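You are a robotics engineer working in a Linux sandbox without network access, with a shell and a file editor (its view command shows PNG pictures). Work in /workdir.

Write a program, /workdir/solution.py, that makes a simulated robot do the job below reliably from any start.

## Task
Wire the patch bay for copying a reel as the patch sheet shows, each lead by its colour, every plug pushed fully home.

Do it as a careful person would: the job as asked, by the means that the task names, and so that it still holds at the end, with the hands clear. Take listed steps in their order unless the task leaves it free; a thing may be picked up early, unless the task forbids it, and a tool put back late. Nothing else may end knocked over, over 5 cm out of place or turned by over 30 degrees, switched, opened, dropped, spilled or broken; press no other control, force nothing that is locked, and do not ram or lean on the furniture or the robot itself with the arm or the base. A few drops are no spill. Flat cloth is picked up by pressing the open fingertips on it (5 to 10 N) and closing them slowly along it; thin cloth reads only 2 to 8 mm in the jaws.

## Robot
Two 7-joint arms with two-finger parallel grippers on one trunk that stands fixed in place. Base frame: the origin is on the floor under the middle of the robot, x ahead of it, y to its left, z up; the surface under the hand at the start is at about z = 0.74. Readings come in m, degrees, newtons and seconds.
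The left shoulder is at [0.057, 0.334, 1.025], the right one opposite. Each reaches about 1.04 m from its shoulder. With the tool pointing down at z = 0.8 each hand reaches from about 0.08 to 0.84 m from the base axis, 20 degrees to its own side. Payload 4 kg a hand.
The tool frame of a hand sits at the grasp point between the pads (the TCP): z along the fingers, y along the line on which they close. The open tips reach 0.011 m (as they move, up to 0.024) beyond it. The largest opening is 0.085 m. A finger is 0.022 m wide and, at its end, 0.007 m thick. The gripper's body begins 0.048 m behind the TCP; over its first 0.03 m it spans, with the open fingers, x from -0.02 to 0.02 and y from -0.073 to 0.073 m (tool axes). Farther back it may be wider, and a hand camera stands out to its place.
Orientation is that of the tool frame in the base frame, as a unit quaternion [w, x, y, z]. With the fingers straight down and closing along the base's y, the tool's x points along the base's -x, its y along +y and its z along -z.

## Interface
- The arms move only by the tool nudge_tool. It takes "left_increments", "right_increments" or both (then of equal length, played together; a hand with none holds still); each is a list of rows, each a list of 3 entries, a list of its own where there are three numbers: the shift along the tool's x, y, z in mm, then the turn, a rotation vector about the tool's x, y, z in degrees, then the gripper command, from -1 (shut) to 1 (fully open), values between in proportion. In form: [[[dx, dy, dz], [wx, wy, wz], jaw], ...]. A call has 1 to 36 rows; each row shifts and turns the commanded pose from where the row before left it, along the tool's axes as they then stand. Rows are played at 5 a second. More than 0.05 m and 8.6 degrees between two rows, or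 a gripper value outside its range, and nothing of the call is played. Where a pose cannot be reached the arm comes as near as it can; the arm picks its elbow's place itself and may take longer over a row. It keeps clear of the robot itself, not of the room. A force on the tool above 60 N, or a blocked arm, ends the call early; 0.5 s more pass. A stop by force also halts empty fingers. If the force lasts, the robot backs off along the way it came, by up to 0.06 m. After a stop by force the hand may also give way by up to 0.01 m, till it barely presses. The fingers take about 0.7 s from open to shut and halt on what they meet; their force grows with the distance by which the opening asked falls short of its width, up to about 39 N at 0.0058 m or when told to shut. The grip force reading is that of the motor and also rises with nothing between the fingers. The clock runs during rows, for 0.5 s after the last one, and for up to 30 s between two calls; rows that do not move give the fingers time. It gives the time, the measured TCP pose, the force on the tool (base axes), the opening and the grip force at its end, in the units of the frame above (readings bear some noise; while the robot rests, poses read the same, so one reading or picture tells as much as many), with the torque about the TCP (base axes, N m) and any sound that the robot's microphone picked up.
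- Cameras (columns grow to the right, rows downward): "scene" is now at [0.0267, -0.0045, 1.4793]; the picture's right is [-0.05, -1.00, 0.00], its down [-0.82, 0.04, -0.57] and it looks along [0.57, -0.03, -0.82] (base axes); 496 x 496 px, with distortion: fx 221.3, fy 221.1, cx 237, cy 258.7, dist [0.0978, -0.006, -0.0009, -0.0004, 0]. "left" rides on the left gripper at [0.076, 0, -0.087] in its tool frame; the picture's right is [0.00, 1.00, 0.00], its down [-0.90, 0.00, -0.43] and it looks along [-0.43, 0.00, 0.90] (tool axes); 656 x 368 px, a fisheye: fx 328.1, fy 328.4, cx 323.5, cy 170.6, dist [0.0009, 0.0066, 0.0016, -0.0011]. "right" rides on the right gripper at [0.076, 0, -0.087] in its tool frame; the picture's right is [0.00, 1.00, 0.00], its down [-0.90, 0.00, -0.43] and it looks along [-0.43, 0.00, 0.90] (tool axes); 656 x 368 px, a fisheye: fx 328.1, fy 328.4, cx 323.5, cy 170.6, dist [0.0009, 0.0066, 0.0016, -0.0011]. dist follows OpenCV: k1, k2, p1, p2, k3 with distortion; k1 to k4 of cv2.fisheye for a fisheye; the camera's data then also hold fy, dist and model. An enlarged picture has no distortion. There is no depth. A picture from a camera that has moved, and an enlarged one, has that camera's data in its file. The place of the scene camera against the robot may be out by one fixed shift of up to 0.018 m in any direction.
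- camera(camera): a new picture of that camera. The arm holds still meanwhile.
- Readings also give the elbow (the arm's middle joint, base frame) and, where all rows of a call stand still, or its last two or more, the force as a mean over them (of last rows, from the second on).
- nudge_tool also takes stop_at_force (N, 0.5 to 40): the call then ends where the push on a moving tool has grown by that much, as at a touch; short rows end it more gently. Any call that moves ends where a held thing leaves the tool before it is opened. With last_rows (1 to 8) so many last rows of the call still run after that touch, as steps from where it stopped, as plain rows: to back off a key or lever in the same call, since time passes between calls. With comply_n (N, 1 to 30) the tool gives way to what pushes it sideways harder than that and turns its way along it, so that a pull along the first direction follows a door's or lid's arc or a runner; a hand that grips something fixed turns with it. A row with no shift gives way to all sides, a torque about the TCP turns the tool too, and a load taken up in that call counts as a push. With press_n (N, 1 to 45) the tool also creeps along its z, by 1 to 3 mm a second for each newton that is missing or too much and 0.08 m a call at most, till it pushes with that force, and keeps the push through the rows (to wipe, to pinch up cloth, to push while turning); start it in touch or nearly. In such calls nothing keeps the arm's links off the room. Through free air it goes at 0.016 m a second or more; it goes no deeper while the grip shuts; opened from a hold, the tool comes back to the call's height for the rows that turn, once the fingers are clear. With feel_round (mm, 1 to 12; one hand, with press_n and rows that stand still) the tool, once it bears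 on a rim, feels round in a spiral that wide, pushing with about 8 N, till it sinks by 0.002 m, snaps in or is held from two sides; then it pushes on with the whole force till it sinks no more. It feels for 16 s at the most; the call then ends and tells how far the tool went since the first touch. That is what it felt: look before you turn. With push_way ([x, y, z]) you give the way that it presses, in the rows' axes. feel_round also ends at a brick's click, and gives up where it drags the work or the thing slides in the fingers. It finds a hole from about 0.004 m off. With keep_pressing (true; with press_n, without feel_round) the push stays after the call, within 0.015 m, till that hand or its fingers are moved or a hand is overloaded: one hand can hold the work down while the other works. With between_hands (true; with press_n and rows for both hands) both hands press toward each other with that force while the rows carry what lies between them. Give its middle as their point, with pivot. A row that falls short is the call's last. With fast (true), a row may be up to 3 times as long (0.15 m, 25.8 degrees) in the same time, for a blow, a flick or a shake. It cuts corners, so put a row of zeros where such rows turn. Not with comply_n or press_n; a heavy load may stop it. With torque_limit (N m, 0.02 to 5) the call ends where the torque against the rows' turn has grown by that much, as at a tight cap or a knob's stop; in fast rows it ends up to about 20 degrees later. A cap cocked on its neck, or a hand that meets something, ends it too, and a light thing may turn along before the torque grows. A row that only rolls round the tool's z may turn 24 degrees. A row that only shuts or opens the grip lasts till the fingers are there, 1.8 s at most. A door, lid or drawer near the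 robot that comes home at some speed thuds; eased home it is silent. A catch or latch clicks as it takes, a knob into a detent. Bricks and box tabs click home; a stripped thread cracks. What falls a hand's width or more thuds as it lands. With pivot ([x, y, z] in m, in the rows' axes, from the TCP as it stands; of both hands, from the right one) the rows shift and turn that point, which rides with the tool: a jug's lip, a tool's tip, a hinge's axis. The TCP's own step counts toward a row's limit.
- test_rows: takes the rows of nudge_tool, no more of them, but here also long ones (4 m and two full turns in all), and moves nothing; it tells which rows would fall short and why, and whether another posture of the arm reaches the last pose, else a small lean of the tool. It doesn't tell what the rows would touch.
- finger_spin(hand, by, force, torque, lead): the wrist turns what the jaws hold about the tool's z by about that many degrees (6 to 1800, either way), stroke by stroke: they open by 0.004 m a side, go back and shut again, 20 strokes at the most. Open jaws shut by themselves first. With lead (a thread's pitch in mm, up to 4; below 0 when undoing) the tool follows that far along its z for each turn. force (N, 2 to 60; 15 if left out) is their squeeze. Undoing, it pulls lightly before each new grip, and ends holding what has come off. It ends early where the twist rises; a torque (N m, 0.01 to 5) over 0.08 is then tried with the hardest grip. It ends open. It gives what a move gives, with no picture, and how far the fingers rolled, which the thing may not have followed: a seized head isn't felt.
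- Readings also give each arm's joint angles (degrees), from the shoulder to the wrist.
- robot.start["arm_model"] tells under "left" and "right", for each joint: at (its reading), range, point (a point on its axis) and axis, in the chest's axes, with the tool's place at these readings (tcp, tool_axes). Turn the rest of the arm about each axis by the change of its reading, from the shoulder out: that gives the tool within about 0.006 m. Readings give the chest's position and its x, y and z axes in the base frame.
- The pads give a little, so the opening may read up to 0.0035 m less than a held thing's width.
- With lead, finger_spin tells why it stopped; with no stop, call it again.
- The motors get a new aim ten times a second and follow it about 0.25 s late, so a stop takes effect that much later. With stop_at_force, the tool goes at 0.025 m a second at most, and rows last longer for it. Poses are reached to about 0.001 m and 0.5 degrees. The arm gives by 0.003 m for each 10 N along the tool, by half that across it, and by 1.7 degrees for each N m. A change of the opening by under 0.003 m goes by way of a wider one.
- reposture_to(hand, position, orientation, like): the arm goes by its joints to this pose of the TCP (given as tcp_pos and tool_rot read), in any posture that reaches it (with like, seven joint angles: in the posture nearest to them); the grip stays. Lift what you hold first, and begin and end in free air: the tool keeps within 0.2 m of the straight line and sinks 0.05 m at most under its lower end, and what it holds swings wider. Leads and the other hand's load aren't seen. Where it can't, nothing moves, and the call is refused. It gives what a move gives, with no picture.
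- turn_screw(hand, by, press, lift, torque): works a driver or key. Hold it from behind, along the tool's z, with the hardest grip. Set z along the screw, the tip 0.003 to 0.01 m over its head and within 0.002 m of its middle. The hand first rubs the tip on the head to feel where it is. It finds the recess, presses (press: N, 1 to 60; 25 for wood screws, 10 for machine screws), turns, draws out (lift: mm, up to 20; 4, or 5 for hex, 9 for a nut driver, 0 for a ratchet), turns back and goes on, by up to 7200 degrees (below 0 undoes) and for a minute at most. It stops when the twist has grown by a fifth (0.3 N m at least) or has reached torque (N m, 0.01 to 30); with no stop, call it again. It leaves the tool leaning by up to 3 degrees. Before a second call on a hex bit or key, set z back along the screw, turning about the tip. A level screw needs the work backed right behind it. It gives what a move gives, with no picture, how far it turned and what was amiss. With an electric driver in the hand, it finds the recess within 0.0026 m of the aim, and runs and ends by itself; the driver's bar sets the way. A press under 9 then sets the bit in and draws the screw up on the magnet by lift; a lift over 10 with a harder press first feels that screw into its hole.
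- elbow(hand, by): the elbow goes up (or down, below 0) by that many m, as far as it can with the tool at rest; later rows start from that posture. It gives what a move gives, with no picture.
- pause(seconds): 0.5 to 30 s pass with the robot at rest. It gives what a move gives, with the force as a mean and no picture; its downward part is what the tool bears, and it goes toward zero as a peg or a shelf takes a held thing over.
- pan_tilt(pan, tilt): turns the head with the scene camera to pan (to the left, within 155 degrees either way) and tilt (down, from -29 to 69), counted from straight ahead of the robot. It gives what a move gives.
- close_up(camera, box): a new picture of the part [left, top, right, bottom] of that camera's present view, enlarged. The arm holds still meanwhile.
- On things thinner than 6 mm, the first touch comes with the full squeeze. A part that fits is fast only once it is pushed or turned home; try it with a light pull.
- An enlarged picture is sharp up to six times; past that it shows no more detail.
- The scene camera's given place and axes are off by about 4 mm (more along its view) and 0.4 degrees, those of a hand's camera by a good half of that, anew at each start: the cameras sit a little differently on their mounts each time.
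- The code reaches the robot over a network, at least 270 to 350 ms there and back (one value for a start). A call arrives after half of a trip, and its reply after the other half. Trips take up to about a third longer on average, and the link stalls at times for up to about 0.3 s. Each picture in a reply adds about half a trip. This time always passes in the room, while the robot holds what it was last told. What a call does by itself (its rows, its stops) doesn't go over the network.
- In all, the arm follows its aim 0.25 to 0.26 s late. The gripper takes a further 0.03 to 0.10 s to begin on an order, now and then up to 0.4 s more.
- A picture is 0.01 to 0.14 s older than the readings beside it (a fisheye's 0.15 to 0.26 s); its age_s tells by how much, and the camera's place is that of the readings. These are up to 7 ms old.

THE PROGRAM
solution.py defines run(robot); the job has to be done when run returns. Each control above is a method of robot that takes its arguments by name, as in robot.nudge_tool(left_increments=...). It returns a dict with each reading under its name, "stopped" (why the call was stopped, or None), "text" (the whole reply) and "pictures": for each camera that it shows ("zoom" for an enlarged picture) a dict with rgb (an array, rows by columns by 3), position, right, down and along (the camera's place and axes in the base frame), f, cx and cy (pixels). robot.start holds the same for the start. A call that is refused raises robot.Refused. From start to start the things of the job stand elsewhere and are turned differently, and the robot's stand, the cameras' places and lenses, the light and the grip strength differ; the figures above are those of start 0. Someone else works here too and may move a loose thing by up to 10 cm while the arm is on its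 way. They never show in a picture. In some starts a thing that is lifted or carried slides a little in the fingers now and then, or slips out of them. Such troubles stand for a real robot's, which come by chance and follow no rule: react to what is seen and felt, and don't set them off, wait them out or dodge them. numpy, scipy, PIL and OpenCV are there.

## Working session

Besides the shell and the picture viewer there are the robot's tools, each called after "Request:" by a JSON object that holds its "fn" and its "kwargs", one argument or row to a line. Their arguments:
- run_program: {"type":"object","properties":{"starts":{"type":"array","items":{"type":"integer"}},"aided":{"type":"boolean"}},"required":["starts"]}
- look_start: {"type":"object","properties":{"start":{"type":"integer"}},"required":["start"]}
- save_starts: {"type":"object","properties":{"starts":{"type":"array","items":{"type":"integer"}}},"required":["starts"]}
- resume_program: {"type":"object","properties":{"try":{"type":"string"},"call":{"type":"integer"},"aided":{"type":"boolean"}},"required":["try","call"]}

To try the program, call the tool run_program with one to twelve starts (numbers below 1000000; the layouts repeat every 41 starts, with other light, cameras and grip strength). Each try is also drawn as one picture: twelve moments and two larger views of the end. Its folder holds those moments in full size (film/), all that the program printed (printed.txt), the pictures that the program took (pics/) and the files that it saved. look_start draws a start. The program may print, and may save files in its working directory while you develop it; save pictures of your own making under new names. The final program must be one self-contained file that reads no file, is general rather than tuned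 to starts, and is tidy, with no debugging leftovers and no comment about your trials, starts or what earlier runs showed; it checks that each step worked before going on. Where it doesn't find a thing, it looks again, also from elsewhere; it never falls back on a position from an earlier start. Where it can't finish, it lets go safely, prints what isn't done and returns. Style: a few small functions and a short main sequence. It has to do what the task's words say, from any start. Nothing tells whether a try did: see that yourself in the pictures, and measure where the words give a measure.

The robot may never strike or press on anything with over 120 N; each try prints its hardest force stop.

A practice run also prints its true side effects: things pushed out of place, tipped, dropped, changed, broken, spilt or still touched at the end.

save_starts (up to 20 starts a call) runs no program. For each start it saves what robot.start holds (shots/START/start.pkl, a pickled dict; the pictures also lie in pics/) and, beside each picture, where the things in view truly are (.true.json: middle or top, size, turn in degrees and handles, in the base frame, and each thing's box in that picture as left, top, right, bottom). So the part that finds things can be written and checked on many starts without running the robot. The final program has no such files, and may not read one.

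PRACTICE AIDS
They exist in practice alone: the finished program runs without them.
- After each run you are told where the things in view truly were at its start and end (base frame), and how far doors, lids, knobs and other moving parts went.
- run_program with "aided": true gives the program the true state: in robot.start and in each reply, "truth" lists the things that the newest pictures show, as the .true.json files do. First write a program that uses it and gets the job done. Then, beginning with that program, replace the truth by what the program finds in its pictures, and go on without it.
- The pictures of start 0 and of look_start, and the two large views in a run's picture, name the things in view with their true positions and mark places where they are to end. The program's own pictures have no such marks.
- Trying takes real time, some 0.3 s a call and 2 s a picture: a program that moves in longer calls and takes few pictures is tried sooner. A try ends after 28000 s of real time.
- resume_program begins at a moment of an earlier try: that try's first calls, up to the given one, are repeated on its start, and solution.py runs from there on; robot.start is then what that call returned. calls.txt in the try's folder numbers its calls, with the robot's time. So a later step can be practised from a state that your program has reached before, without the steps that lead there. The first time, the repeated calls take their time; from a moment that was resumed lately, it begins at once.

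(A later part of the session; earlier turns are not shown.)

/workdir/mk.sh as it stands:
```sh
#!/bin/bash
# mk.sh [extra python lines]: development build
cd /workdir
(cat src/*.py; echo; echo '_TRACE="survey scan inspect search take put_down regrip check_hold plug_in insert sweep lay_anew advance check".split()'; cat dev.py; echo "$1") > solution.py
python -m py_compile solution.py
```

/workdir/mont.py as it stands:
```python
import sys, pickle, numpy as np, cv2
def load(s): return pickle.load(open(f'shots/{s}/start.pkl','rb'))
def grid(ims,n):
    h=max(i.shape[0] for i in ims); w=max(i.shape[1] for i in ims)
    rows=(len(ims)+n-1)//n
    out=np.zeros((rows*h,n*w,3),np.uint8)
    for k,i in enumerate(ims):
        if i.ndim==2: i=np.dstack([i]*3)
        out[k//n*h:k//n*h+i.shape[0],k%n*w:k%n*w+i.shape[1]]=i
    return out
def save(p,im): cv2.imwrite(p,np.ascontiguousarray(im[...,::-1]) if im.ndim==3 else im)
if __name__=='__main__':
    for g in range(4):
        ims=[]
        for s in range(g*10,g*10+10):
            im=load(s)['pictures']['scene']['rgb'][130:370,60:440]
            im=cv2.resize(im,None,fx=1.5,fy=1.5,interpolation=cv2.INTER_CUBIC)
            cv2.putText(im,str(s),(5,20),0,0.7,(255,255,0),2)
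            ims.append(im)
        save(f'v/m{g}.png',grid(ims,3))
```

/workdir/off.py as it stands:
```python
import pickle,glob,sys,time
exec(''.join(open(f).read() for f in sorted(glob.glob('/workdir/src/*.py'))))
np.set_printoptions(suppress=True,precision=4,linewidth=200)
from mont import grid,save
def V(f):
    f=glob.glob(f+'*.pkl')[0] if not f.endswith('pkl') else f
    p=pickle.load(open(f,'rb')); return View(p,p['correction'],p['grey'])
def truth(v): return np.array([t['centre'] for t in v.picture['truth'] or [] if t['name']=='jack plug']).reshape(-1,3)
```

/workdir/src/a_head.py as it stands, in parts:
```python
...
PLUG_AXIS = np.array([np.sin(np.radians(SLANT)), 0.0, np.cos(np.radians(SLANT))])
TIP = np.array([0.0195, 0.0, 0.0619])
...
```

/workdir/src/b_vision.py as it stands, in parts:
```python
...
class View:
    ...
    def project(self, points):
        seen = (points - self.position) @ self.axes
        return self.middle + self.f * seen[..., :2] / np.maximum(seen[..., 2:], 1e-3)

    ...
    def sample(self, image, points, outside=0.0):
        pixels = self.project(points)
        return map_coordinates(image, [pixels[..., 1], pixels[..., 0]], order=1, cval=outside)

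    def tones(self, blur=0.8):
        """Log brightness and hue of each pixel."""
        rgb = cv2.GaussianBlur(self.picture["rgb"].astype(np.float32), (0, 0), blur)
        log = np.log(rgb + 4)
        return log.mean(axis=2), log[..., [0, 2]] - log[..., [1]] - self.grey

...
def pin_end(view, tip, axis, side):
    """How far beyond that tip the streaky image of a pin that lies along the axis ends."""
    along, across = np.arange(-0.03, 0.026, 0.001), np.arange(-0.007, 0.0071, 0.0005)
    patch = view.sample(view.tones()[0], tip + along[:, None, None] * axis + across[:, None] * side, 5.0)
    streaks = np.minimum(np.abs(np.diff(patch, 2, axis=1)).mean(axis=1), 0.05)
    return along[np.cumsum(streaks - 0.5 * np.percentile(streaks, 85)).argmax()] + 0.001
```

```bash
cd /workdir && cat src/e_job.py
```

```text
# ---------------------------------------------------------------- the job

class Job:
    """The robot, and what is known about the things on the table."""

    def __init__(self, robot):
        self.robot = robot
        self.hands = [Hand(robot, "left"), Hand(robot, "right")]
        self.filled, self.setbacks = {}, dict.fromkeys(HUES, 0)

    def park(self, but=None):
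        for hand in self.hands:
            if hand is not but:
                hand.park()

    def survey(self):
        """Find the bay, learn the cameras' mounts from it, and read the sheet."""
        self.park()
        self.robot.pan_tilt(pan=0, tilt=52)
        self.head = Camera(self.robot, "scene")
        for x, y in ((0.6, -0.02), (0.6, 0.25), (0.6, -0.3), (0.8, 0.0), (0.4, 0.0)):
            around = np.array([x, y, TABLE_Z + BAY_HEIGHT])
            view = self.head.look(around, 0.28)
            rough = find_bay(view, around, 0.3)
            if rough is not None:
                break
        else:
            raise Trouble("the patch bay is not in sight")
        self.head.grey = np.median(view.tones()[1], axis=(0, 1))
        for hand in self.hands:
            self.calibrate(hand, rough)
        self.bay = self.hands[0].bay
        self.level = self.bay.origin[2] - BAY_HEIGHT + BARREL_RADIUS
        spread = np.r_[[1e-5] * 4, [0.01] * 3, [0.005] * 3]
        self.head.correction = fit_bay_and_camera([(view.picture, ring_pixels(view, rough))], self.bay, spread)[1]
        for x, y, radius in ((0.16, -0.27, 0.33), (0.16, -0.1, 0.4), (0.16, 0.27, 0.33), (0.16, -0.4, 0.4)):
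            found = read_sheet(self.head.look(self.bay.to_base([x, y, 0.08]), radius))
            if found:
                self.sheet, self.wiring = found
                return
        raise Trouble("the patch sheet cannot be read")

    def calibrate(self, hand, bay):
        spread, sightings = np.r_[0.02, 0.02, 0.0005, 3, [0.003] * 3, [0.005] * 3], []
        hand.grip(FULL_OPENING)
        for heading, dip, distance in ((90, 65, 0.33), (60, 50, 0.26), (135, 100, 0.22), (180, 115, 0.30), (180, 100, 0.19)):
            with suppress(Trouble):
                hand.move(hand.viewpoint(bay.origin, bay.turn - heading * hand.sign, dip, distance))
            view = hand.look(bay.origin, 0.15)
            seen = seen if sightings else find_bay(view, bay.origin, 0.2) or bay
            rings = ring_pixels(view, seen)
            if len(rings) >= 4:
                if not sightings:
                    hand.camera.grey = np.median(view.tones()[1], axis=(0, 1))
                sightings.append((view.picture, rings))
                seen, hand.camera.correction = fit_bay_and_camera(sightings, bay, spread)
        if len(sightings) < 3:
            raise Trouble(f"the {hand.side} camera cannot make out the sockets")
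        hand.bay = seen
        hand.park()

    def seated(self, socket):
        return Plug(self.bay.to_base(SOCKETS[socket]) + BARREL / 2 * UP, -UP, 1.0)

    def obstacles(self, but=None):
        """What a hand has to keep clear of, as balls."""
        (front, back), (right, left) = BAY_OUTLINE
        bay = lattice(np.linspace(front + 0.004, back - 0.004, 16), np.linspace(right + 0.004, left - 0.004, 32),
                      np.linspace(-0.044, -0.004, 5))
        rear = lattice([REAR + 0.005], np.arange(-0.7, 0.7, 0.025), np.arange(-0.04, 0.23, 0.025))
        sheet = on_sheet(self.sheet, np.linspace(-0.5, 0.5, 21)[:, None] * SHEET_WIDTH,
                         np.linspace(0, SHEET_HEIGHT, 15))
        loose = [plug for plugs in self.loose.values() for plug in plugs
                 if plug.score > 0.75 and np.linalg.norm(plug.centre - but.centre) > 0.01]
        return np.vstack([balls(self.bay.to_base(bay), 0.004), balls(self.bay.to_base(rear), 0.012),
                          balls(sheet, 0.015), *map(plug_balls, loose + [self.seated(k) for k in self.filled])])

    def is_loose(self, plug, colour):
        """Whether what the head's camera sees is neither a seated plug nor behind the bay."""
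        ray = unit(plug.centre - self.head.position)
        seated = [self.seated(k).centre for k in self.filled if self.filled[k] == colour]
        return (-0.3 < self.bay.to_own(plug.centre)[0] < REAR
                and all(np.linalg.norm(np.cross(p - plug.centre, ray)) > 0.014 for p in seated))

    def scan(self):
        """Note where the head's camera sees loose plugs and, in front of the bay, cords."""
        self.park()
        self.loose, self.cords = {colour: [] for colour in HUES}, {colour: [] for colour in HUES}
        strip = self.bay.to_base(lattice(np.arange(-0.24, -0.1, 0.003), np.arange(-0.35, 0.35, 0.003), [-0.047]))
        for y in (0.0, 0.33, -0.33):
            point = self.bay.to_base([-0.07, y, -BAY_HEIGHT])
            view = self.head.look(point, 0.22)
            for colour in HUES:
                search = Search([view], colour, point)
                plugs = [plug for plug in search.plugs([self.level], [0], 0.4) if self.is_loose(plug, colour)]
                self.loose[colour] = distinct(self.loose[colour] + plugs)
                self.cords[colour] += list(strip[view.sample(search.likeness[0], strip) > 0.6])

    def inspect(self, hand, point):
        """Look at what lies round that point from two places, and note the plugs there."""
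        self.park(but=hand)
        hand.opening, views = FULL_OPENING, []
        x, y, _ = self.bay.to_own(point)
        below = self.bay.to_base([min(x + 0.03, REAR - 0.1), y, -BAY_HEIGHT])
        for shift in (0.0, -0.09):
            pose = hand.viewpoint(np.r_[np.clip(below[0], 0.42, 0.68) + shift, below[1:]], -90 * hand.sign, 65, 0.31)
            with suppress(Trouble):
                hand.move(*([pose.raised(0.1)] if hand.parked else []), pose)
            views.append(hand.look(point, 0.09))
        seen = {}
        for colour in HUES:
            search, seen[colour] = Search(views, colour, point), []
            for plug in search.plugs(self.level + np.arange(0, 0.11, 0.004), [-25, 0, 25, 50, 75], 0.55):
                if plug.centre[2] < self.level + 0.004:
                    plug = search.refine(Plug(np.r_[plug.centre[:2], self.level], direction(plug.heading), 0))
                if plug.score > 0.65 and all(np.linalg.norm(self.seated(k).centre - plug.centre) > 0.014
                                             for k in self.filled):
                    seen[colour].append(plug)
            afar = [plug for plug in self.loose[colour] if np.linalg.norm(plug.centre - point) > 0.06]
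            self.loose[colour] = distinct(seen[colour] + afar)
        return seen

    def empty_sockets(self, colour):
        return [socket for socket in self.wiring[colour] if socket not in self.filled]

    def anchor(self, colour):
        """The socket that holds one plug of that lead, or None."""
        return next((socket for socket in self.wiring[colour] if socket in self.filled), None)

    def targets(self, hand, sockets):
        """For each socket, the near row's first, the best poses that hold a pin's tip at its mouth."""
        found = []
        for socket in sorted(sockets, reverse=True):
            others = [self.seated(k) for k in self.filled if k != socket]
            obstacles = np.vstack([*map(plug_balls, others), *[balls(p.centre + 0.04 * UP, 0.003) for p in others],
                                   np.zeros((1, 4))])
            options = []
            for turn in range(120, 235, 10):
                heading = self.bay.turn - turn * hand.sign
                mouth = Pose(hand.bay.to_base(SOCKETS[socket]) - tool_axes(heading, SLANT + 90) @ TIP, heading, SLANT + 90)
                room = min(clearance(mouth.raised(-PIN), 0.024, obstacles), 0.01)
                if room > 0.001 and hand.spans(mouth.raised(0.09), mouth.raised(-PIN)):
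                    options.append((abs(turn - 180) / 20000 - room, Target(socket, mouth)))
            found += [target for _, target in sorted(options, key=lambda option: option[0])[:3:2]]
        return found

    def spots(self, hand, colour, point, heading=None):
        """Places on the strip at which the hand can lay down a plug that comes from the point, best
        first: free of other leads, and so far on that its own cord trails straight behind it."""
        anchor, ahead = self.anchor(colour), -hand.sign * (heading is None)
        clutter = np.array([p for other in HUES if other != colour for p in self.cords[other]] + [np.zeros(3)])
        ideal = self.bay.to_own(point)[1] + 0.05 * ahead if anchor is None else SOCKETS[anchor][1] + 0.24 * ahead
        options = []
        for x, y in product((STRIP + 0.015, STRIP - 0.005), np.arange(-0.34, 0.35, 0.02)):
            spot = Plug(self.bay.to_base([x, y, BARREL_RADIUS - BAY_HEIGHT]),
                        direction(self.bay.turn + (heading or 87 * ahead)), 1.0)
            line = spot.centre + np.linspace(-0.08, 0.05, 14)[:, None] * spot.axis
            room = min(np.linalg.norm(line[:, None] - clutter, axis=2).min(), 0.03)
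            within = abs(y) < 0.21 if anchor is None else np.hypot(x - SOCKETS[anchor][0], y - SOCKETS[anchor][1]) < 0.3
            if within and hand.spans(grip_pose(spot, spot.heading, 80).raised(0.05)):
                options.append((abs(y - ideal) - 5 * room + 0.1 * abs(x), spot))
        return [spot for _, spot in sorted(options, key=lambda option: option[0])]

    def all_grips(self, hand, plugs):
        """The hand's grips on the plugs, best first: at the slant if there is room, else from above."""
        plugs = sorted(plugs, key=lambda plug: plug.centre[0] - 0.5 * plug.score)
        around = [self.obstacles(but=plug) for plug in plugs]
        for plug, obstacles in zip(plugs, around):
            if plug.axis[2] == 0 and abs(wrap(plug.heading + 90 * hand.sign)) < 80:
                yield from grips(plug, obstacles, [SLANT])
        for alongs in ([0.0], [-0.006, 0.012], [0.036]):
            for plug, obstacles in zip(plugs, around):
                tilts = [np.clip(dip - plug.dip(plug.heading), 50, 130) for dip in (80, 90, 60, 105)]
                yield from grips(plug, obstacles, tilts, alongs)

    def way_to_socket(self, hand, start, target, colour):
        """The poses that stand a held plug upright and bring it over its socket. If the lead's
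        other plug is loose, they first lift that off the table and lay it down on the strip."""
        anchor, y = self.anchor(colour), SOCKETS[target.socket][1]
        y, stations = (y, LAYING) if anchor is None else ((y + SOCKETS[anchor][1]) / 2, [(0.0, 0.2)])
        for nearer in np.arange(0.0, 0.25, 0.04):
            way = [Pose(self.bay.to_base([STRIP, y + (aside + nearer) * hand.sign, height - BAY_HEIGHT]),
                        self.bay.turn - 85 * hand.sign, SLANT) for aside, height in stations]
            way += [target.mouth._replace(position=way[-1].position), target.mouth.raised(0.075)]
            if hand.spans(*way):
                break
        lifted = way[0].shifted([0.0, start.position[1] - way[0].position[1], 0.0])
        return [over(start), lifted, *way] if anchor is None else [start.raised(0.1), *way]

    def plan(self, hand, colour, plugs):
        """A grip on one of the plugs, a spot to put it down at unless it is gripped at the slant,
        and a target for it unless the hand can only move it; None if there is no such way."""
        targets = self.targets(hand, self.empty_sockets(colour))
        options = [grip for grip in self.all_grips(hand, plugs) if hand.spans(over(grip.pose), grip.pose)][:8]
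        options = [grip for grip in options if hand.reaches(over(grip.pose), grip.pose)]
        for grip in [grip for grip in options if grip.along < BARREL / 2][:3]:
            ways = [(None, [grip.pose])] if grip.tilt == SLANT else [
                (spot, [grip.pose, *way_to_spot(grip.pose, spot, grip.tilt, grip.along), grip_pose(spot, spot.heading, SLANT)])
                for spot in self.spots(hand, colour, grip.plug.centre)[:7:6]]
            for target, (spot, way) in product(targets, ways):
                if hand.reaches(*way, *self.way_to_socket(hand, way[-1], target, colour), target.mouth.raised(-PIN)):
                    return grip, spot, target
        for grip, spot in product(options, self.spots(hand, colour, self.bay.origin, 180)[:7:6]):
            if hand.reaches(grip.pose, *way_to_spot(grip.pose, spot, max(grip.tilt, 80), grip.along)):
                return grip, spot, None
        return None

    def hands_for(self, plug, colour):
        """The hands that reach the plug, the better suited one first."""
        def merit(hand):
            anchor = self.anchor(colour)
            side = plug.centre[1] if anchor is None else self.seated(anchor).centre[1]
            lies_well = abs(wrap(plug.heading + 90 * hand.sign)) < 45
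            return bool(self.targets(hand, self.empty_sockets(colour))), lies_well, hand.sign * side

        able = [hand for hand in self.hands
                if any(hand.spans(grip_pose(plug, plug.heading, tilt)) for tilt in (60, 80, 105))]
        return sorted(able, key=merit, reverse=True)

    def search(self, colour):
        """Look over the table with the hands' cameras until a plug of that colour shows."""
        for hand, (x, y) in product(self.hands, SEARCH_PLACES):
            if self.inspect(hand, self.bay.to_base([x, y * hand.sign, -BAY_HEIGHT]))[colour]:
                return

    def find(self, colour):
        """A hand and its plan for a loose plug of that colour, or None."""
        if self.setbacks[colour] >= 3 and self.anchor(colour) is None and len(self.loose[colour]) < 2:
            self.search(colour)
        for rough in self.loose[colour][:3]:
            for hand in self.hands_for(rough, colour):
                plugs = self.inspect(hand, rough.centre)[colour][:2]
                if not plugs:
                    break
                plan = self.plan(hand, colour, plugs)
                if plan:
                    return hand, *plan
        return None

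    def take(self, hand, grip, colour):
        """Go down to the plug, see that it is still there, and grip it."""
        hand.opening = grip.opening + 0.015
        hand.move(over(grip.pose), grip.pose.raised(0.045))
        now = Search([hand.look(grip.plug.centre, 0.05)], colour, grip.plug.centre).refine(grip.plug)
        print("  relook", round(now.score, 2), 1000 * (now.centre - grip.plug.centre), wrap(now.heading - grip.plug.heading))
        if now.score < 0.5 or np.linalg.norm(now.centre - grip.plug.centre) > 0.005:
            raise Trouble(f"the {colour} plug has moved")
        hand.opening = grip.opening
        hand.settle(grip.pose.raised(0.018))
        hand.press(-0.021 if grip.plug.axis[2] == 0 else -0.019, 3)
        self.close(hand, 0.004 if grip.along > BARREL / 2 else 0.012)

    def close(self, hand, least=0.012):
        if not least < hand.grip(0.0) < 0.0165:
            hand.grip(0.026)
            raise Trouble(f"the {hand.side} hand has no clean grip on the plug")

    def put_down(self, hand, spot, tilt, along=0.0):
        """Lay the held plug down at the spot."""
        hand.carry(*way_to_spot(hand.pose(), spot, tilt, along))
        hand.press(-0.016, 3)

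    def regrip(self, hand, spot):
        """Tilt the hand to the slant with the plug lying loose between the pads, and grip again."""
        hand.grip(0.019)
        tilts = np.linspace(hand.pose().dip, SLANT, 5)
        slanted = [grip_pose(spot, spot.heading, tilt, 0.002).raised(0.0015) for tilt in tilts]
        hand.play(hand.rows(slanted, 0.02))
        hand.settle(slanted[-1])
        hand.press(-0.005, 3)
        self.close(hand)

    def check_hold(self, hand):
        """See that the pin stands out of the pads by about the right length."""
        position, axes = hand.frame()
        tip, axis = position + axes @ TIP, axes @ PLUG_AXIS
        excess = pin_end(hand.look(tip - 0.012 * axis, 0.05), tip, axis, axes[:, 1])
        print("NOTE excess", round(1000 * excess), hand.read("gripper_width"))
        if abs(excess) > 0.0085:
            hand.grip(0.026)
            raise Trouble("the plug does not lie well between the pads")

    def touch(self, hand, mouth, offset, above, below):
        """Lower the pin beside the socket's middle until it meets something; gives its height there."""
        hand.settle(mouth.raised(above).shifted(turn_z(mouth.heading) @ offset))
        hand.press(-above - below, 8)
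        print("peck", offset, round(1000 * (hand.frame()[0][2] - mouth.position[2]), 1), hand.read("force"))
        return hand.frame()[0][2] - mouth.position[2]

    def sweep(self, hand, mouth, socket, angle):
        """Push what cords lie on the socket out over the bay's edge with the pin."""
        way, length = (direction(angle), 0.055) if socket < 6 else (-direction(angle), 0.085)
        low, way = mouth.raised(0.002), self.bay.axes @ way
        with suppress(Trouble):
            hand.carry(low.shifted(-0.012 * way).raised(0.012), low.shifted(-0.012 * way), low.shifted(length * way))
        hand.move(low.raised(0.002), step=0.01)

    def find_socket(self, hand, mouth):
        """Peck round the socket until the pin sinks into it."""
        for offset in PECKS:
            hand.nudge(0.004 * UP)
            if self.touch(hand, mouth, offset, 0.004, 0.012) < -0.0065:
                return
            mouth = mouth.raised(min(hand.frame()[0][2] - mouth.position[2], 0.0))
        raise Trouble("the pin does not find its socket")

    def snaps(self, hand):
        """Push the plug down in steps, giving way sideways; tells whether it snapped home."""
        hand.press(-0.012, 9)
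        for _ in range(10):
            force = np.array(hand.read("force"))
            if force[2] > (16 if "snap" in hand.sounds else 27):
                break
            hand.nudge(np.r_[0.00015 * force[:2], -0.004])
            print("  push", round(1000 * (hand.frame()[0][2] - self.bay.origin[2]), 1), hand.read("force"), hand.sounds)
        print("home", round(1000 * (hand.frame()[0][2] - self.bay.origin[2]), 1), hand.read("force"), hand.sounds)
        hand.nudge(0.00025 * max(hand.read("force")[2], 0) * UP)
        return "snap" in hand.sounds

    def insert(self, hand, target):
        """Push the held plug home. If it stops short, grip it afresh, or clear the cords away."""
        mouth = target.mouth
        for angle in [None, *SWEEPS]:
            hand.sounds, surface = "", mouth.raised(self.touch(hand, mouth, (0.0, 0.007, 0.0), 0.016, 0.018))
            if abs(surface.position[2] - mouth.position[2]) > 0.015 or not hand.holds():
                raise Trouble("the plug has slid in the jaws")
            hand.look(hand.frame()[0] - 0.04 * UP, 0.07)
            if angle is not None:
                self.sweep(hand, surface, target.socket, angle)
            self.find_socket(hand, surface)
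            if self.snaps(hand):
                return
            short = np.clip(hand.frame()[0][2] - surface.position[2] + PIN, 0.003, 0.02)
            hand.grip(0.021)
            hand.settle(mouth.raised(short + 0.002 - PIN))
            self.close(hand)
            if angle is None and self.snaps(hand):
                return
            hand.press(mouth.position[2] + 0.016 - hand.frame()[0][2], 25)
        raise Trouble("the plug does not go home")

    def plug_in(self, hand, target, colour):
        """Carry the held plug to its socket and push it home, or else put it down again."""
        *way, last = self.way_to_socket(hand, hand.pose(), target, colour)
        try:
            hand.move(*way, step=0.016)
            hand.carry(last, target.mouth.raised(0.02))
            self.insert(hand, target)
        except Trouble:
            if hand.holds():
                hand.press(0.04, 25)
                self.put_down(hand, self.spots(hand, colour, target.mouth.position - [0, 0.15 * hand.sign, 0])[0], 45)
            raise
        self.filled[target.socket] = colour

    def let_go(self, hand):
        hand.grip(0.026)
        pose = hand.pose()
        with suppress(Trouble):
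            hand.move(pose.withdrawn(0.09) if pose.dip > 60 else pose.raised(0.1), step=0.025)

    def fetch(self, colour, hand, grip, spot, target):
        """Bring a loose plug into its socket, or at least to a better place."""
        try:
            self.take(hand, grip, colour)
            if spot:
                self.put_down(hand, spot, grip.tilt if target else max(grip.tilt, 80), grip.along)
            if not target:
                raise Trouble(f"the {colour} plug had to be moved first")
            if spot:
                self.regrip(hand, spot)
            if spot or self.anchor(colour) is not None:
                self.check_hold(hand)
            self.plug_in(hand, target, colour)
        finally:
            self.let_go(hand)

    def lay_anew(self, colour):
        """Draw out the one plug of a lead that is in, lay the other one down by it, and plug it in again."""
        socket = self.anchor(colour)
        self.park()
        hands = sorted(self.hands, key=lambda hand: -hand.sign * self.seated(socket).centre[1])
        options = [(hand, target) for hand in hands for target in self.targets(hand, [socket])]
        if not options:
            raise Trouble(f"no hand reaches socket {socket}")
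        hand, target = options[0]
        hand.opening, home = 0.026, target.mouth.raised(-PIN)
        try:
            hand.move(home.withdrawn(0.08).raised(0.12), home.withdrawn(0.08))
            hand.carry(home)
            self.close(hand)
            del self.filled[socket]
            hand.press(PIN + 0.01, 35)
            hand.carry(*self.way_to_socket(hand, hand.pose(), target, colour)[:2])
            self.plug_in(hand, target, colour)
        finally:
            self.let_go(hand)

    def next_lead(self):
        """The unfinished lead to go on with: one that is half done, else the one that lies nearest;
        after some setbacks the others come first."""
        def rank(colour):
            nearest = min([plug.centre[0] for plug in self.loose[colour][:2]] + [9])
            return self.setbacks[colour] // 5, self.anchor(colour) is None, colour == "white", nearest

        self.scan()
        return min((colour for colour in HUES if self.empty_sockets(colour) and self.setbacks[colour] < PATIENCE),
                   key=rank, default=None)

    def advance(self, colour):
        """Get one more plug of that lead in."""
        half_done = self.anchor(colour) is not None
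        plan = None if half_done and self.setbacks[colour] % 5 == 3 else self.find(colour)
        if plan:
            self.fetch(colour, *plan)
        elif half_done:
            self.setbacks[colour] += 1
            self.lay_anew(colour)
        else:
            self.setbacks[colour] += 4
            raise Trouble(f"no {colour} plug can be found that a hand can grip")


def run(robot):
    job = Job(robot)
    job.survey()
    while colour := job.next_lead():
        try:
            job.advance(colour)
        except Trouble as trouble:
            print("Not done:", trouble)
            job.setbacks[colour] += 1
    print("FILLED", len(job.filled))
```

```bash
cd /workdir && cat t3.py && cat br.sh && ls -d runs/* tries/* 2>/dev/null | tail -5; ls
```

```text
from off import *
import re
ims=[]
for run in sorted(glob.glob('runs/017_start*'))+sorted(glob.glob('runs/018_start*')):
    colour=None; last=''
    for l in open(run+'/log.txt'):
        m=re.search(r'> (take|regrip|catch).*(red|blue|yellow|green|white)\]',l)
        if m: colour=m.group(2)
        m=re.search(r'pic (\S+_(take|regrip)_[lr])',l)
        if m and re.search(r'grip \w+ 0.0 .* d(29|30|31)\)',last):
            v=V(run+'/'+m.group(1)+'.pkl'); side='left' if m.group(1)[-1]=='l' else 'right'
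            pos,ax=v.picture['frames'][side]
            c=pos+ax@(TIP-0.047*PLUG_AXIS); a=ax@PLUG_AXIS
            sh=np.arange(-0.025,0.0255,0.001)[:,None]*a
            sc=Search([v],colour,c).scores(c+sh,np.broadcast_to(a,sh.shape))
            im=v.picture['rgb'].copy(); k=sc.argmax()
            tip=pos+ax@TIP; e=pin_end(v,tip,a,ax[:,1])
            if e is not None: cv2.circle(im,tuple(v.project(tip+e*a).astype(int)),6,(255,0,255),-1)
            im=cv2.resize(im,(160,160),interpolation=cv2.INTER_AREA); cv2.putText(im,f"{k-25} | {'-' if e is None else round(1000*e)}",(3,14),0,0.5,(255,255,0),1); ims.append(im); print(f'{k-25}|{round(1000*e)}',end=' ')
        last=l
print(len(ims)); save('v/a.png',grid(ims[:60],10))
#!/bin/bash
# brief log
python - "$@" <<'P'
import sys,re
for run in sys.argv[1].split(','):
  pk=0; out=run; cur=None
  for l in open(f'/workdir/runs/{run}/log.txt'):
    m=re.match(r'\[(\d+) (\d+)\] +(.*)',l)
    if not m:
        if 'Error' in l: out+=' | '+l.strip()[:150]
        continue
    n,t,l=m.groups(); l=re.sub(r' +',' ',l); s=None
    if l.startswith('peck'): pk+=1; continue
    if l.startswith('> advance'):
        c=l[11:-1]
        if c!=cur: print(out); out=f'@{n} t{t} '+c; cur=c
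        continue
    if l.startswith('> take'): s='@'+n+re.sub(r'> take \[(\w)\w+, G\(P\(\[[^]]*\] (h\S+) d(\S+) s(\S\S\S\S).* tilt (\d+) along (\S+)\).*',r' take \1 \2 d\3 s\4 t\5 a\6',l).replace(' d0 ',' ').replace(' d-0 ',' ').replace(' a0.0 ',' ').removesuffix(' a0.0')
    if l.startswith('> plug_in'): s=re.sub(r'.*T\((.*)\).*',r'to \1',l)
    if l.startswith(('> regrip','> sweep','> search','> lay_anew','> check ')): s=l.split()[1]
    if l.startswith('home'): s=f'p{pk} '+re.sub(r'\[[^]]*\] ?','',l); pk=0
    if l.startswith(('Not done','FORCE','REFUSED','SHORT','FILLED','NOTE')): s=(f'p{pk} ' if pk else '')+f'@{n} t{t} '+l.replace('Not done: ','!! ')[:100]; pk=0
    if l.startswith('EXTRA') and "{'heard': 'snap'}" not in l and '{} None' not in l: s=f'@{n} '+re.sub('; the commanded pose.*','',l[6:]).replace('nudge_tool','').replace('the force on the tool changed by as much as was asked','force')[:80]
    if l.startswith('NOTE'): s=l[5:]
    if s: out+=' | '+s
  print(out)
P
runs/018_start3
runs/019_start0
runs/019_start5
runs/020_start22
runs/020_start5
__pycache__
br.sh
dev.py
exp.py
g.py
gp.py
kin0.py
lay.py
lib0.py
lib1.py
m1.py
m2.py
m3.py
m4.py
mk.sh
mont.py
off.py
old_onehand.py
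old_p3_job.py
old_p3_robot.py
old_plan.py
old_twohand.py
pics
runs
sc.sh
shots
solution.py
src
start0
t1.py
t2.py
t3.py
t4.py
v
```

```bash
cd /workdir && cat off.py && ls runs/020_start*/ | grep check_hold; cat > t5.py <<'E'
from off import *
import re
def pe(view, tip, axis, side, w, cap):
    along, across = np.arange(-0.03, 0.026, 0.001), np.arange(-w, w+.0001, 0.0005)
    patch = view.sample(view.tones()[0], tip + along[:, None, None] * axis + across[:, None] * side, 5.0)
    streaks = np.minimum(np.abs(np.diff(patch, 2, axis=1)).mean(axis=1), cap)
    return along[np.cumsum(streaks - 0.5 * np.percentile(streaks, 85)).argmax()] + 0.001
ims=[]
for f in sorted(glob.glob('runs/%s*/*check_hold*.pkl'%sys.argv[1])):
    v=V(f); side='left' if f[-5]=='l' else 'right'
    pos,ax=v.picture['frames'][side]; a=ax@PLUG_AXIS; tip=pos+ax@TIP
    es=[pe(v,tip,a,ax[:,1],w,c) for w,c in((.0045,.08),(.007,.05))]
    im=v.picture['rgb'].copy()
    cv2.circle(im,tuple(v.project(tip+es[0]*a).astype(int)),6,(255,0,255),-1)
    im=cv2.resize(im,(240,240),interpolation=cv2.INTER_AREA); cv2.putText(im,' '.join(str(round(1000*e)) for e in es),(3,14),0,0.5,(255,255,0),1); ims.append(im)
save('v/a.png',grid(ims[:40],6))
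E
sed -i '1a import sys' t5.py; python t5.py 020
```

```text
import pickle,glob,sys,time
exec(''.join(open(f).read() for f in sorted(glob.glob('/workdir/src/*.py'))))
np.set_printoptions(suppress=True,precision=4,linewidth=200)
from mont import grid,save
def V(f):
    f=glob.glob(f+'*.pkl')[0] if not f.endswith('pkl') else f
    p=pickle.load(open(f,'rb')); return View(p,p['correction'],p['grey'])
def truth(v): return np.array([t['centre'] for t in v.picture['truth'] or [] if t['name']=='jack plug']).reshape(-1,3)Traceback (most recent call last):
  File "/workdir/t5.py", line 17, in <module>
    save('v/a.png',grid(ims[:40],6))
                   ~~~~^^^^^^^^^^^^
  File "/workdir/mont.py", line 4, in grid
    h=max(i.shape[0] for i in ims); w=max(i.shape[1] for i in ims)
ValueError: max() iterable argument is empty
```

View /workdir/v/a.png

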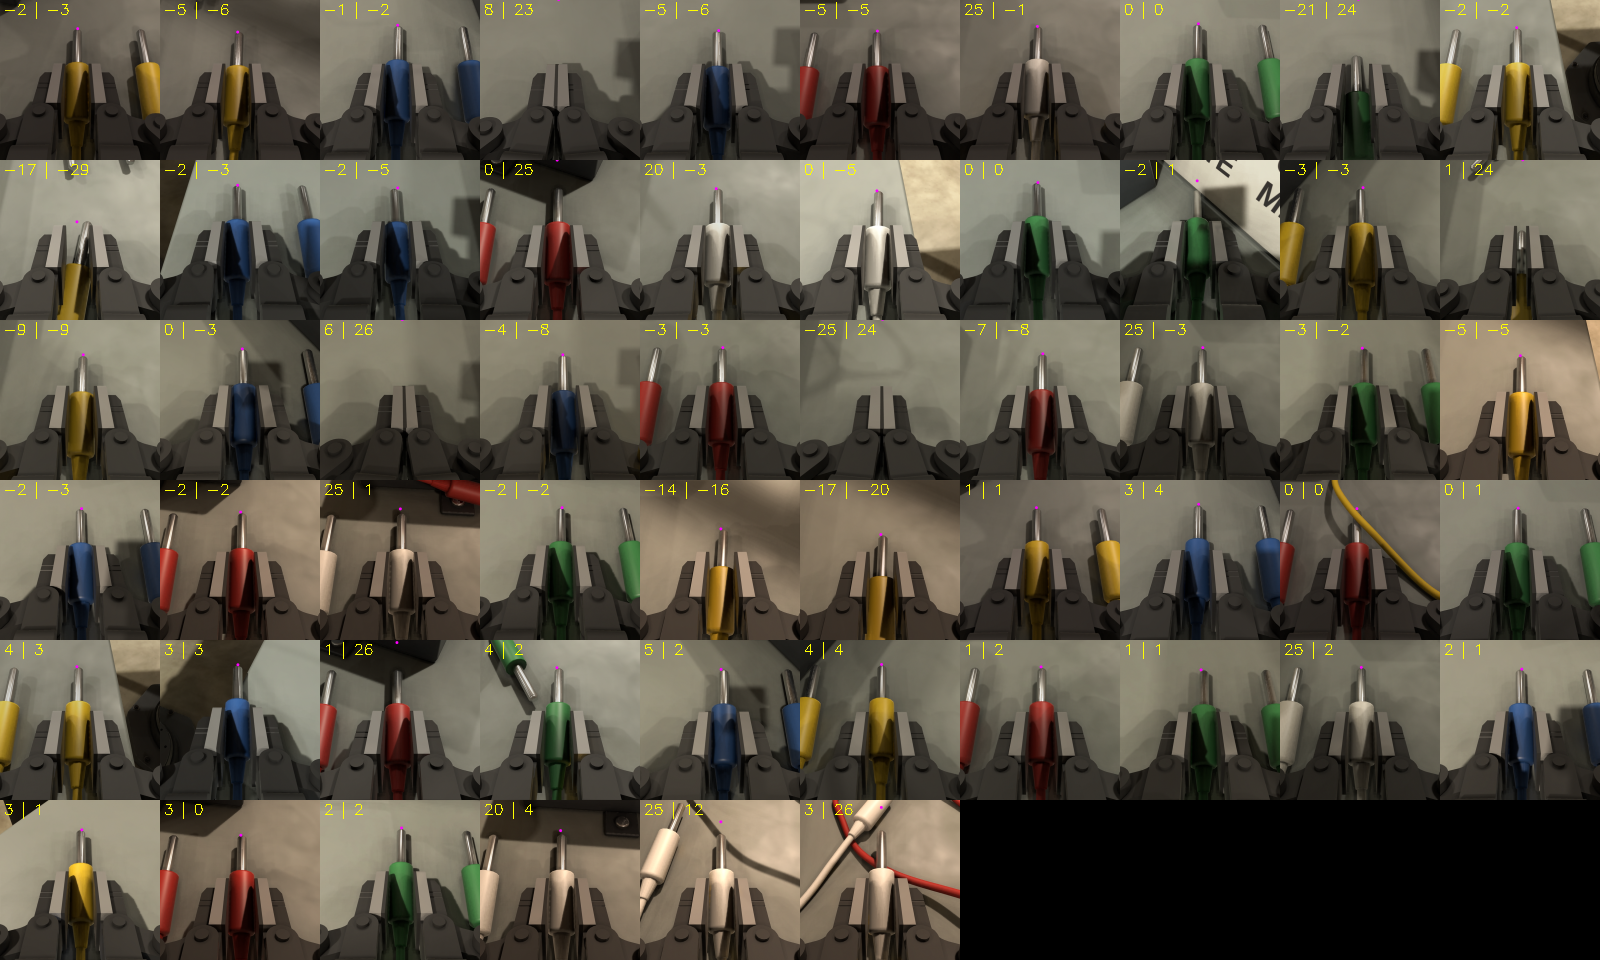

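```bash
cd /workdir && sed -i 's/np.arange(-0.007, 0.0071, 0.0005)/np.arange(-0.0045, 0.0046, 0.0005)/; s/.mean(axis=1), 0.05)/.mean(axis=1), 0.08)/' src/b_vision.py && ./mk.sh '_S["limit"]=1300' && tail -5 src/b_vision.py
```

```text
    """How far beyond that tip the streaky image of a pin that lies along the axis ends."""
    along, across = np.arange(-0.03, 0.026, 0.001), np.arange(-0.0045, 0.0046, 0.0005)
    patch = view.sample(view.tones()[0], tip + along[:, None, None] * axis + across[:, None] * side, 5.0)
    streaks = np.minimum(np.abs(np.diff(patch, 2, axis=1)).mean(axis=1), 0.08)
    return along[np.cumsum(streaks - 0.5 * np.percentile(streaks, 85)).argmax()] + 0.001
```

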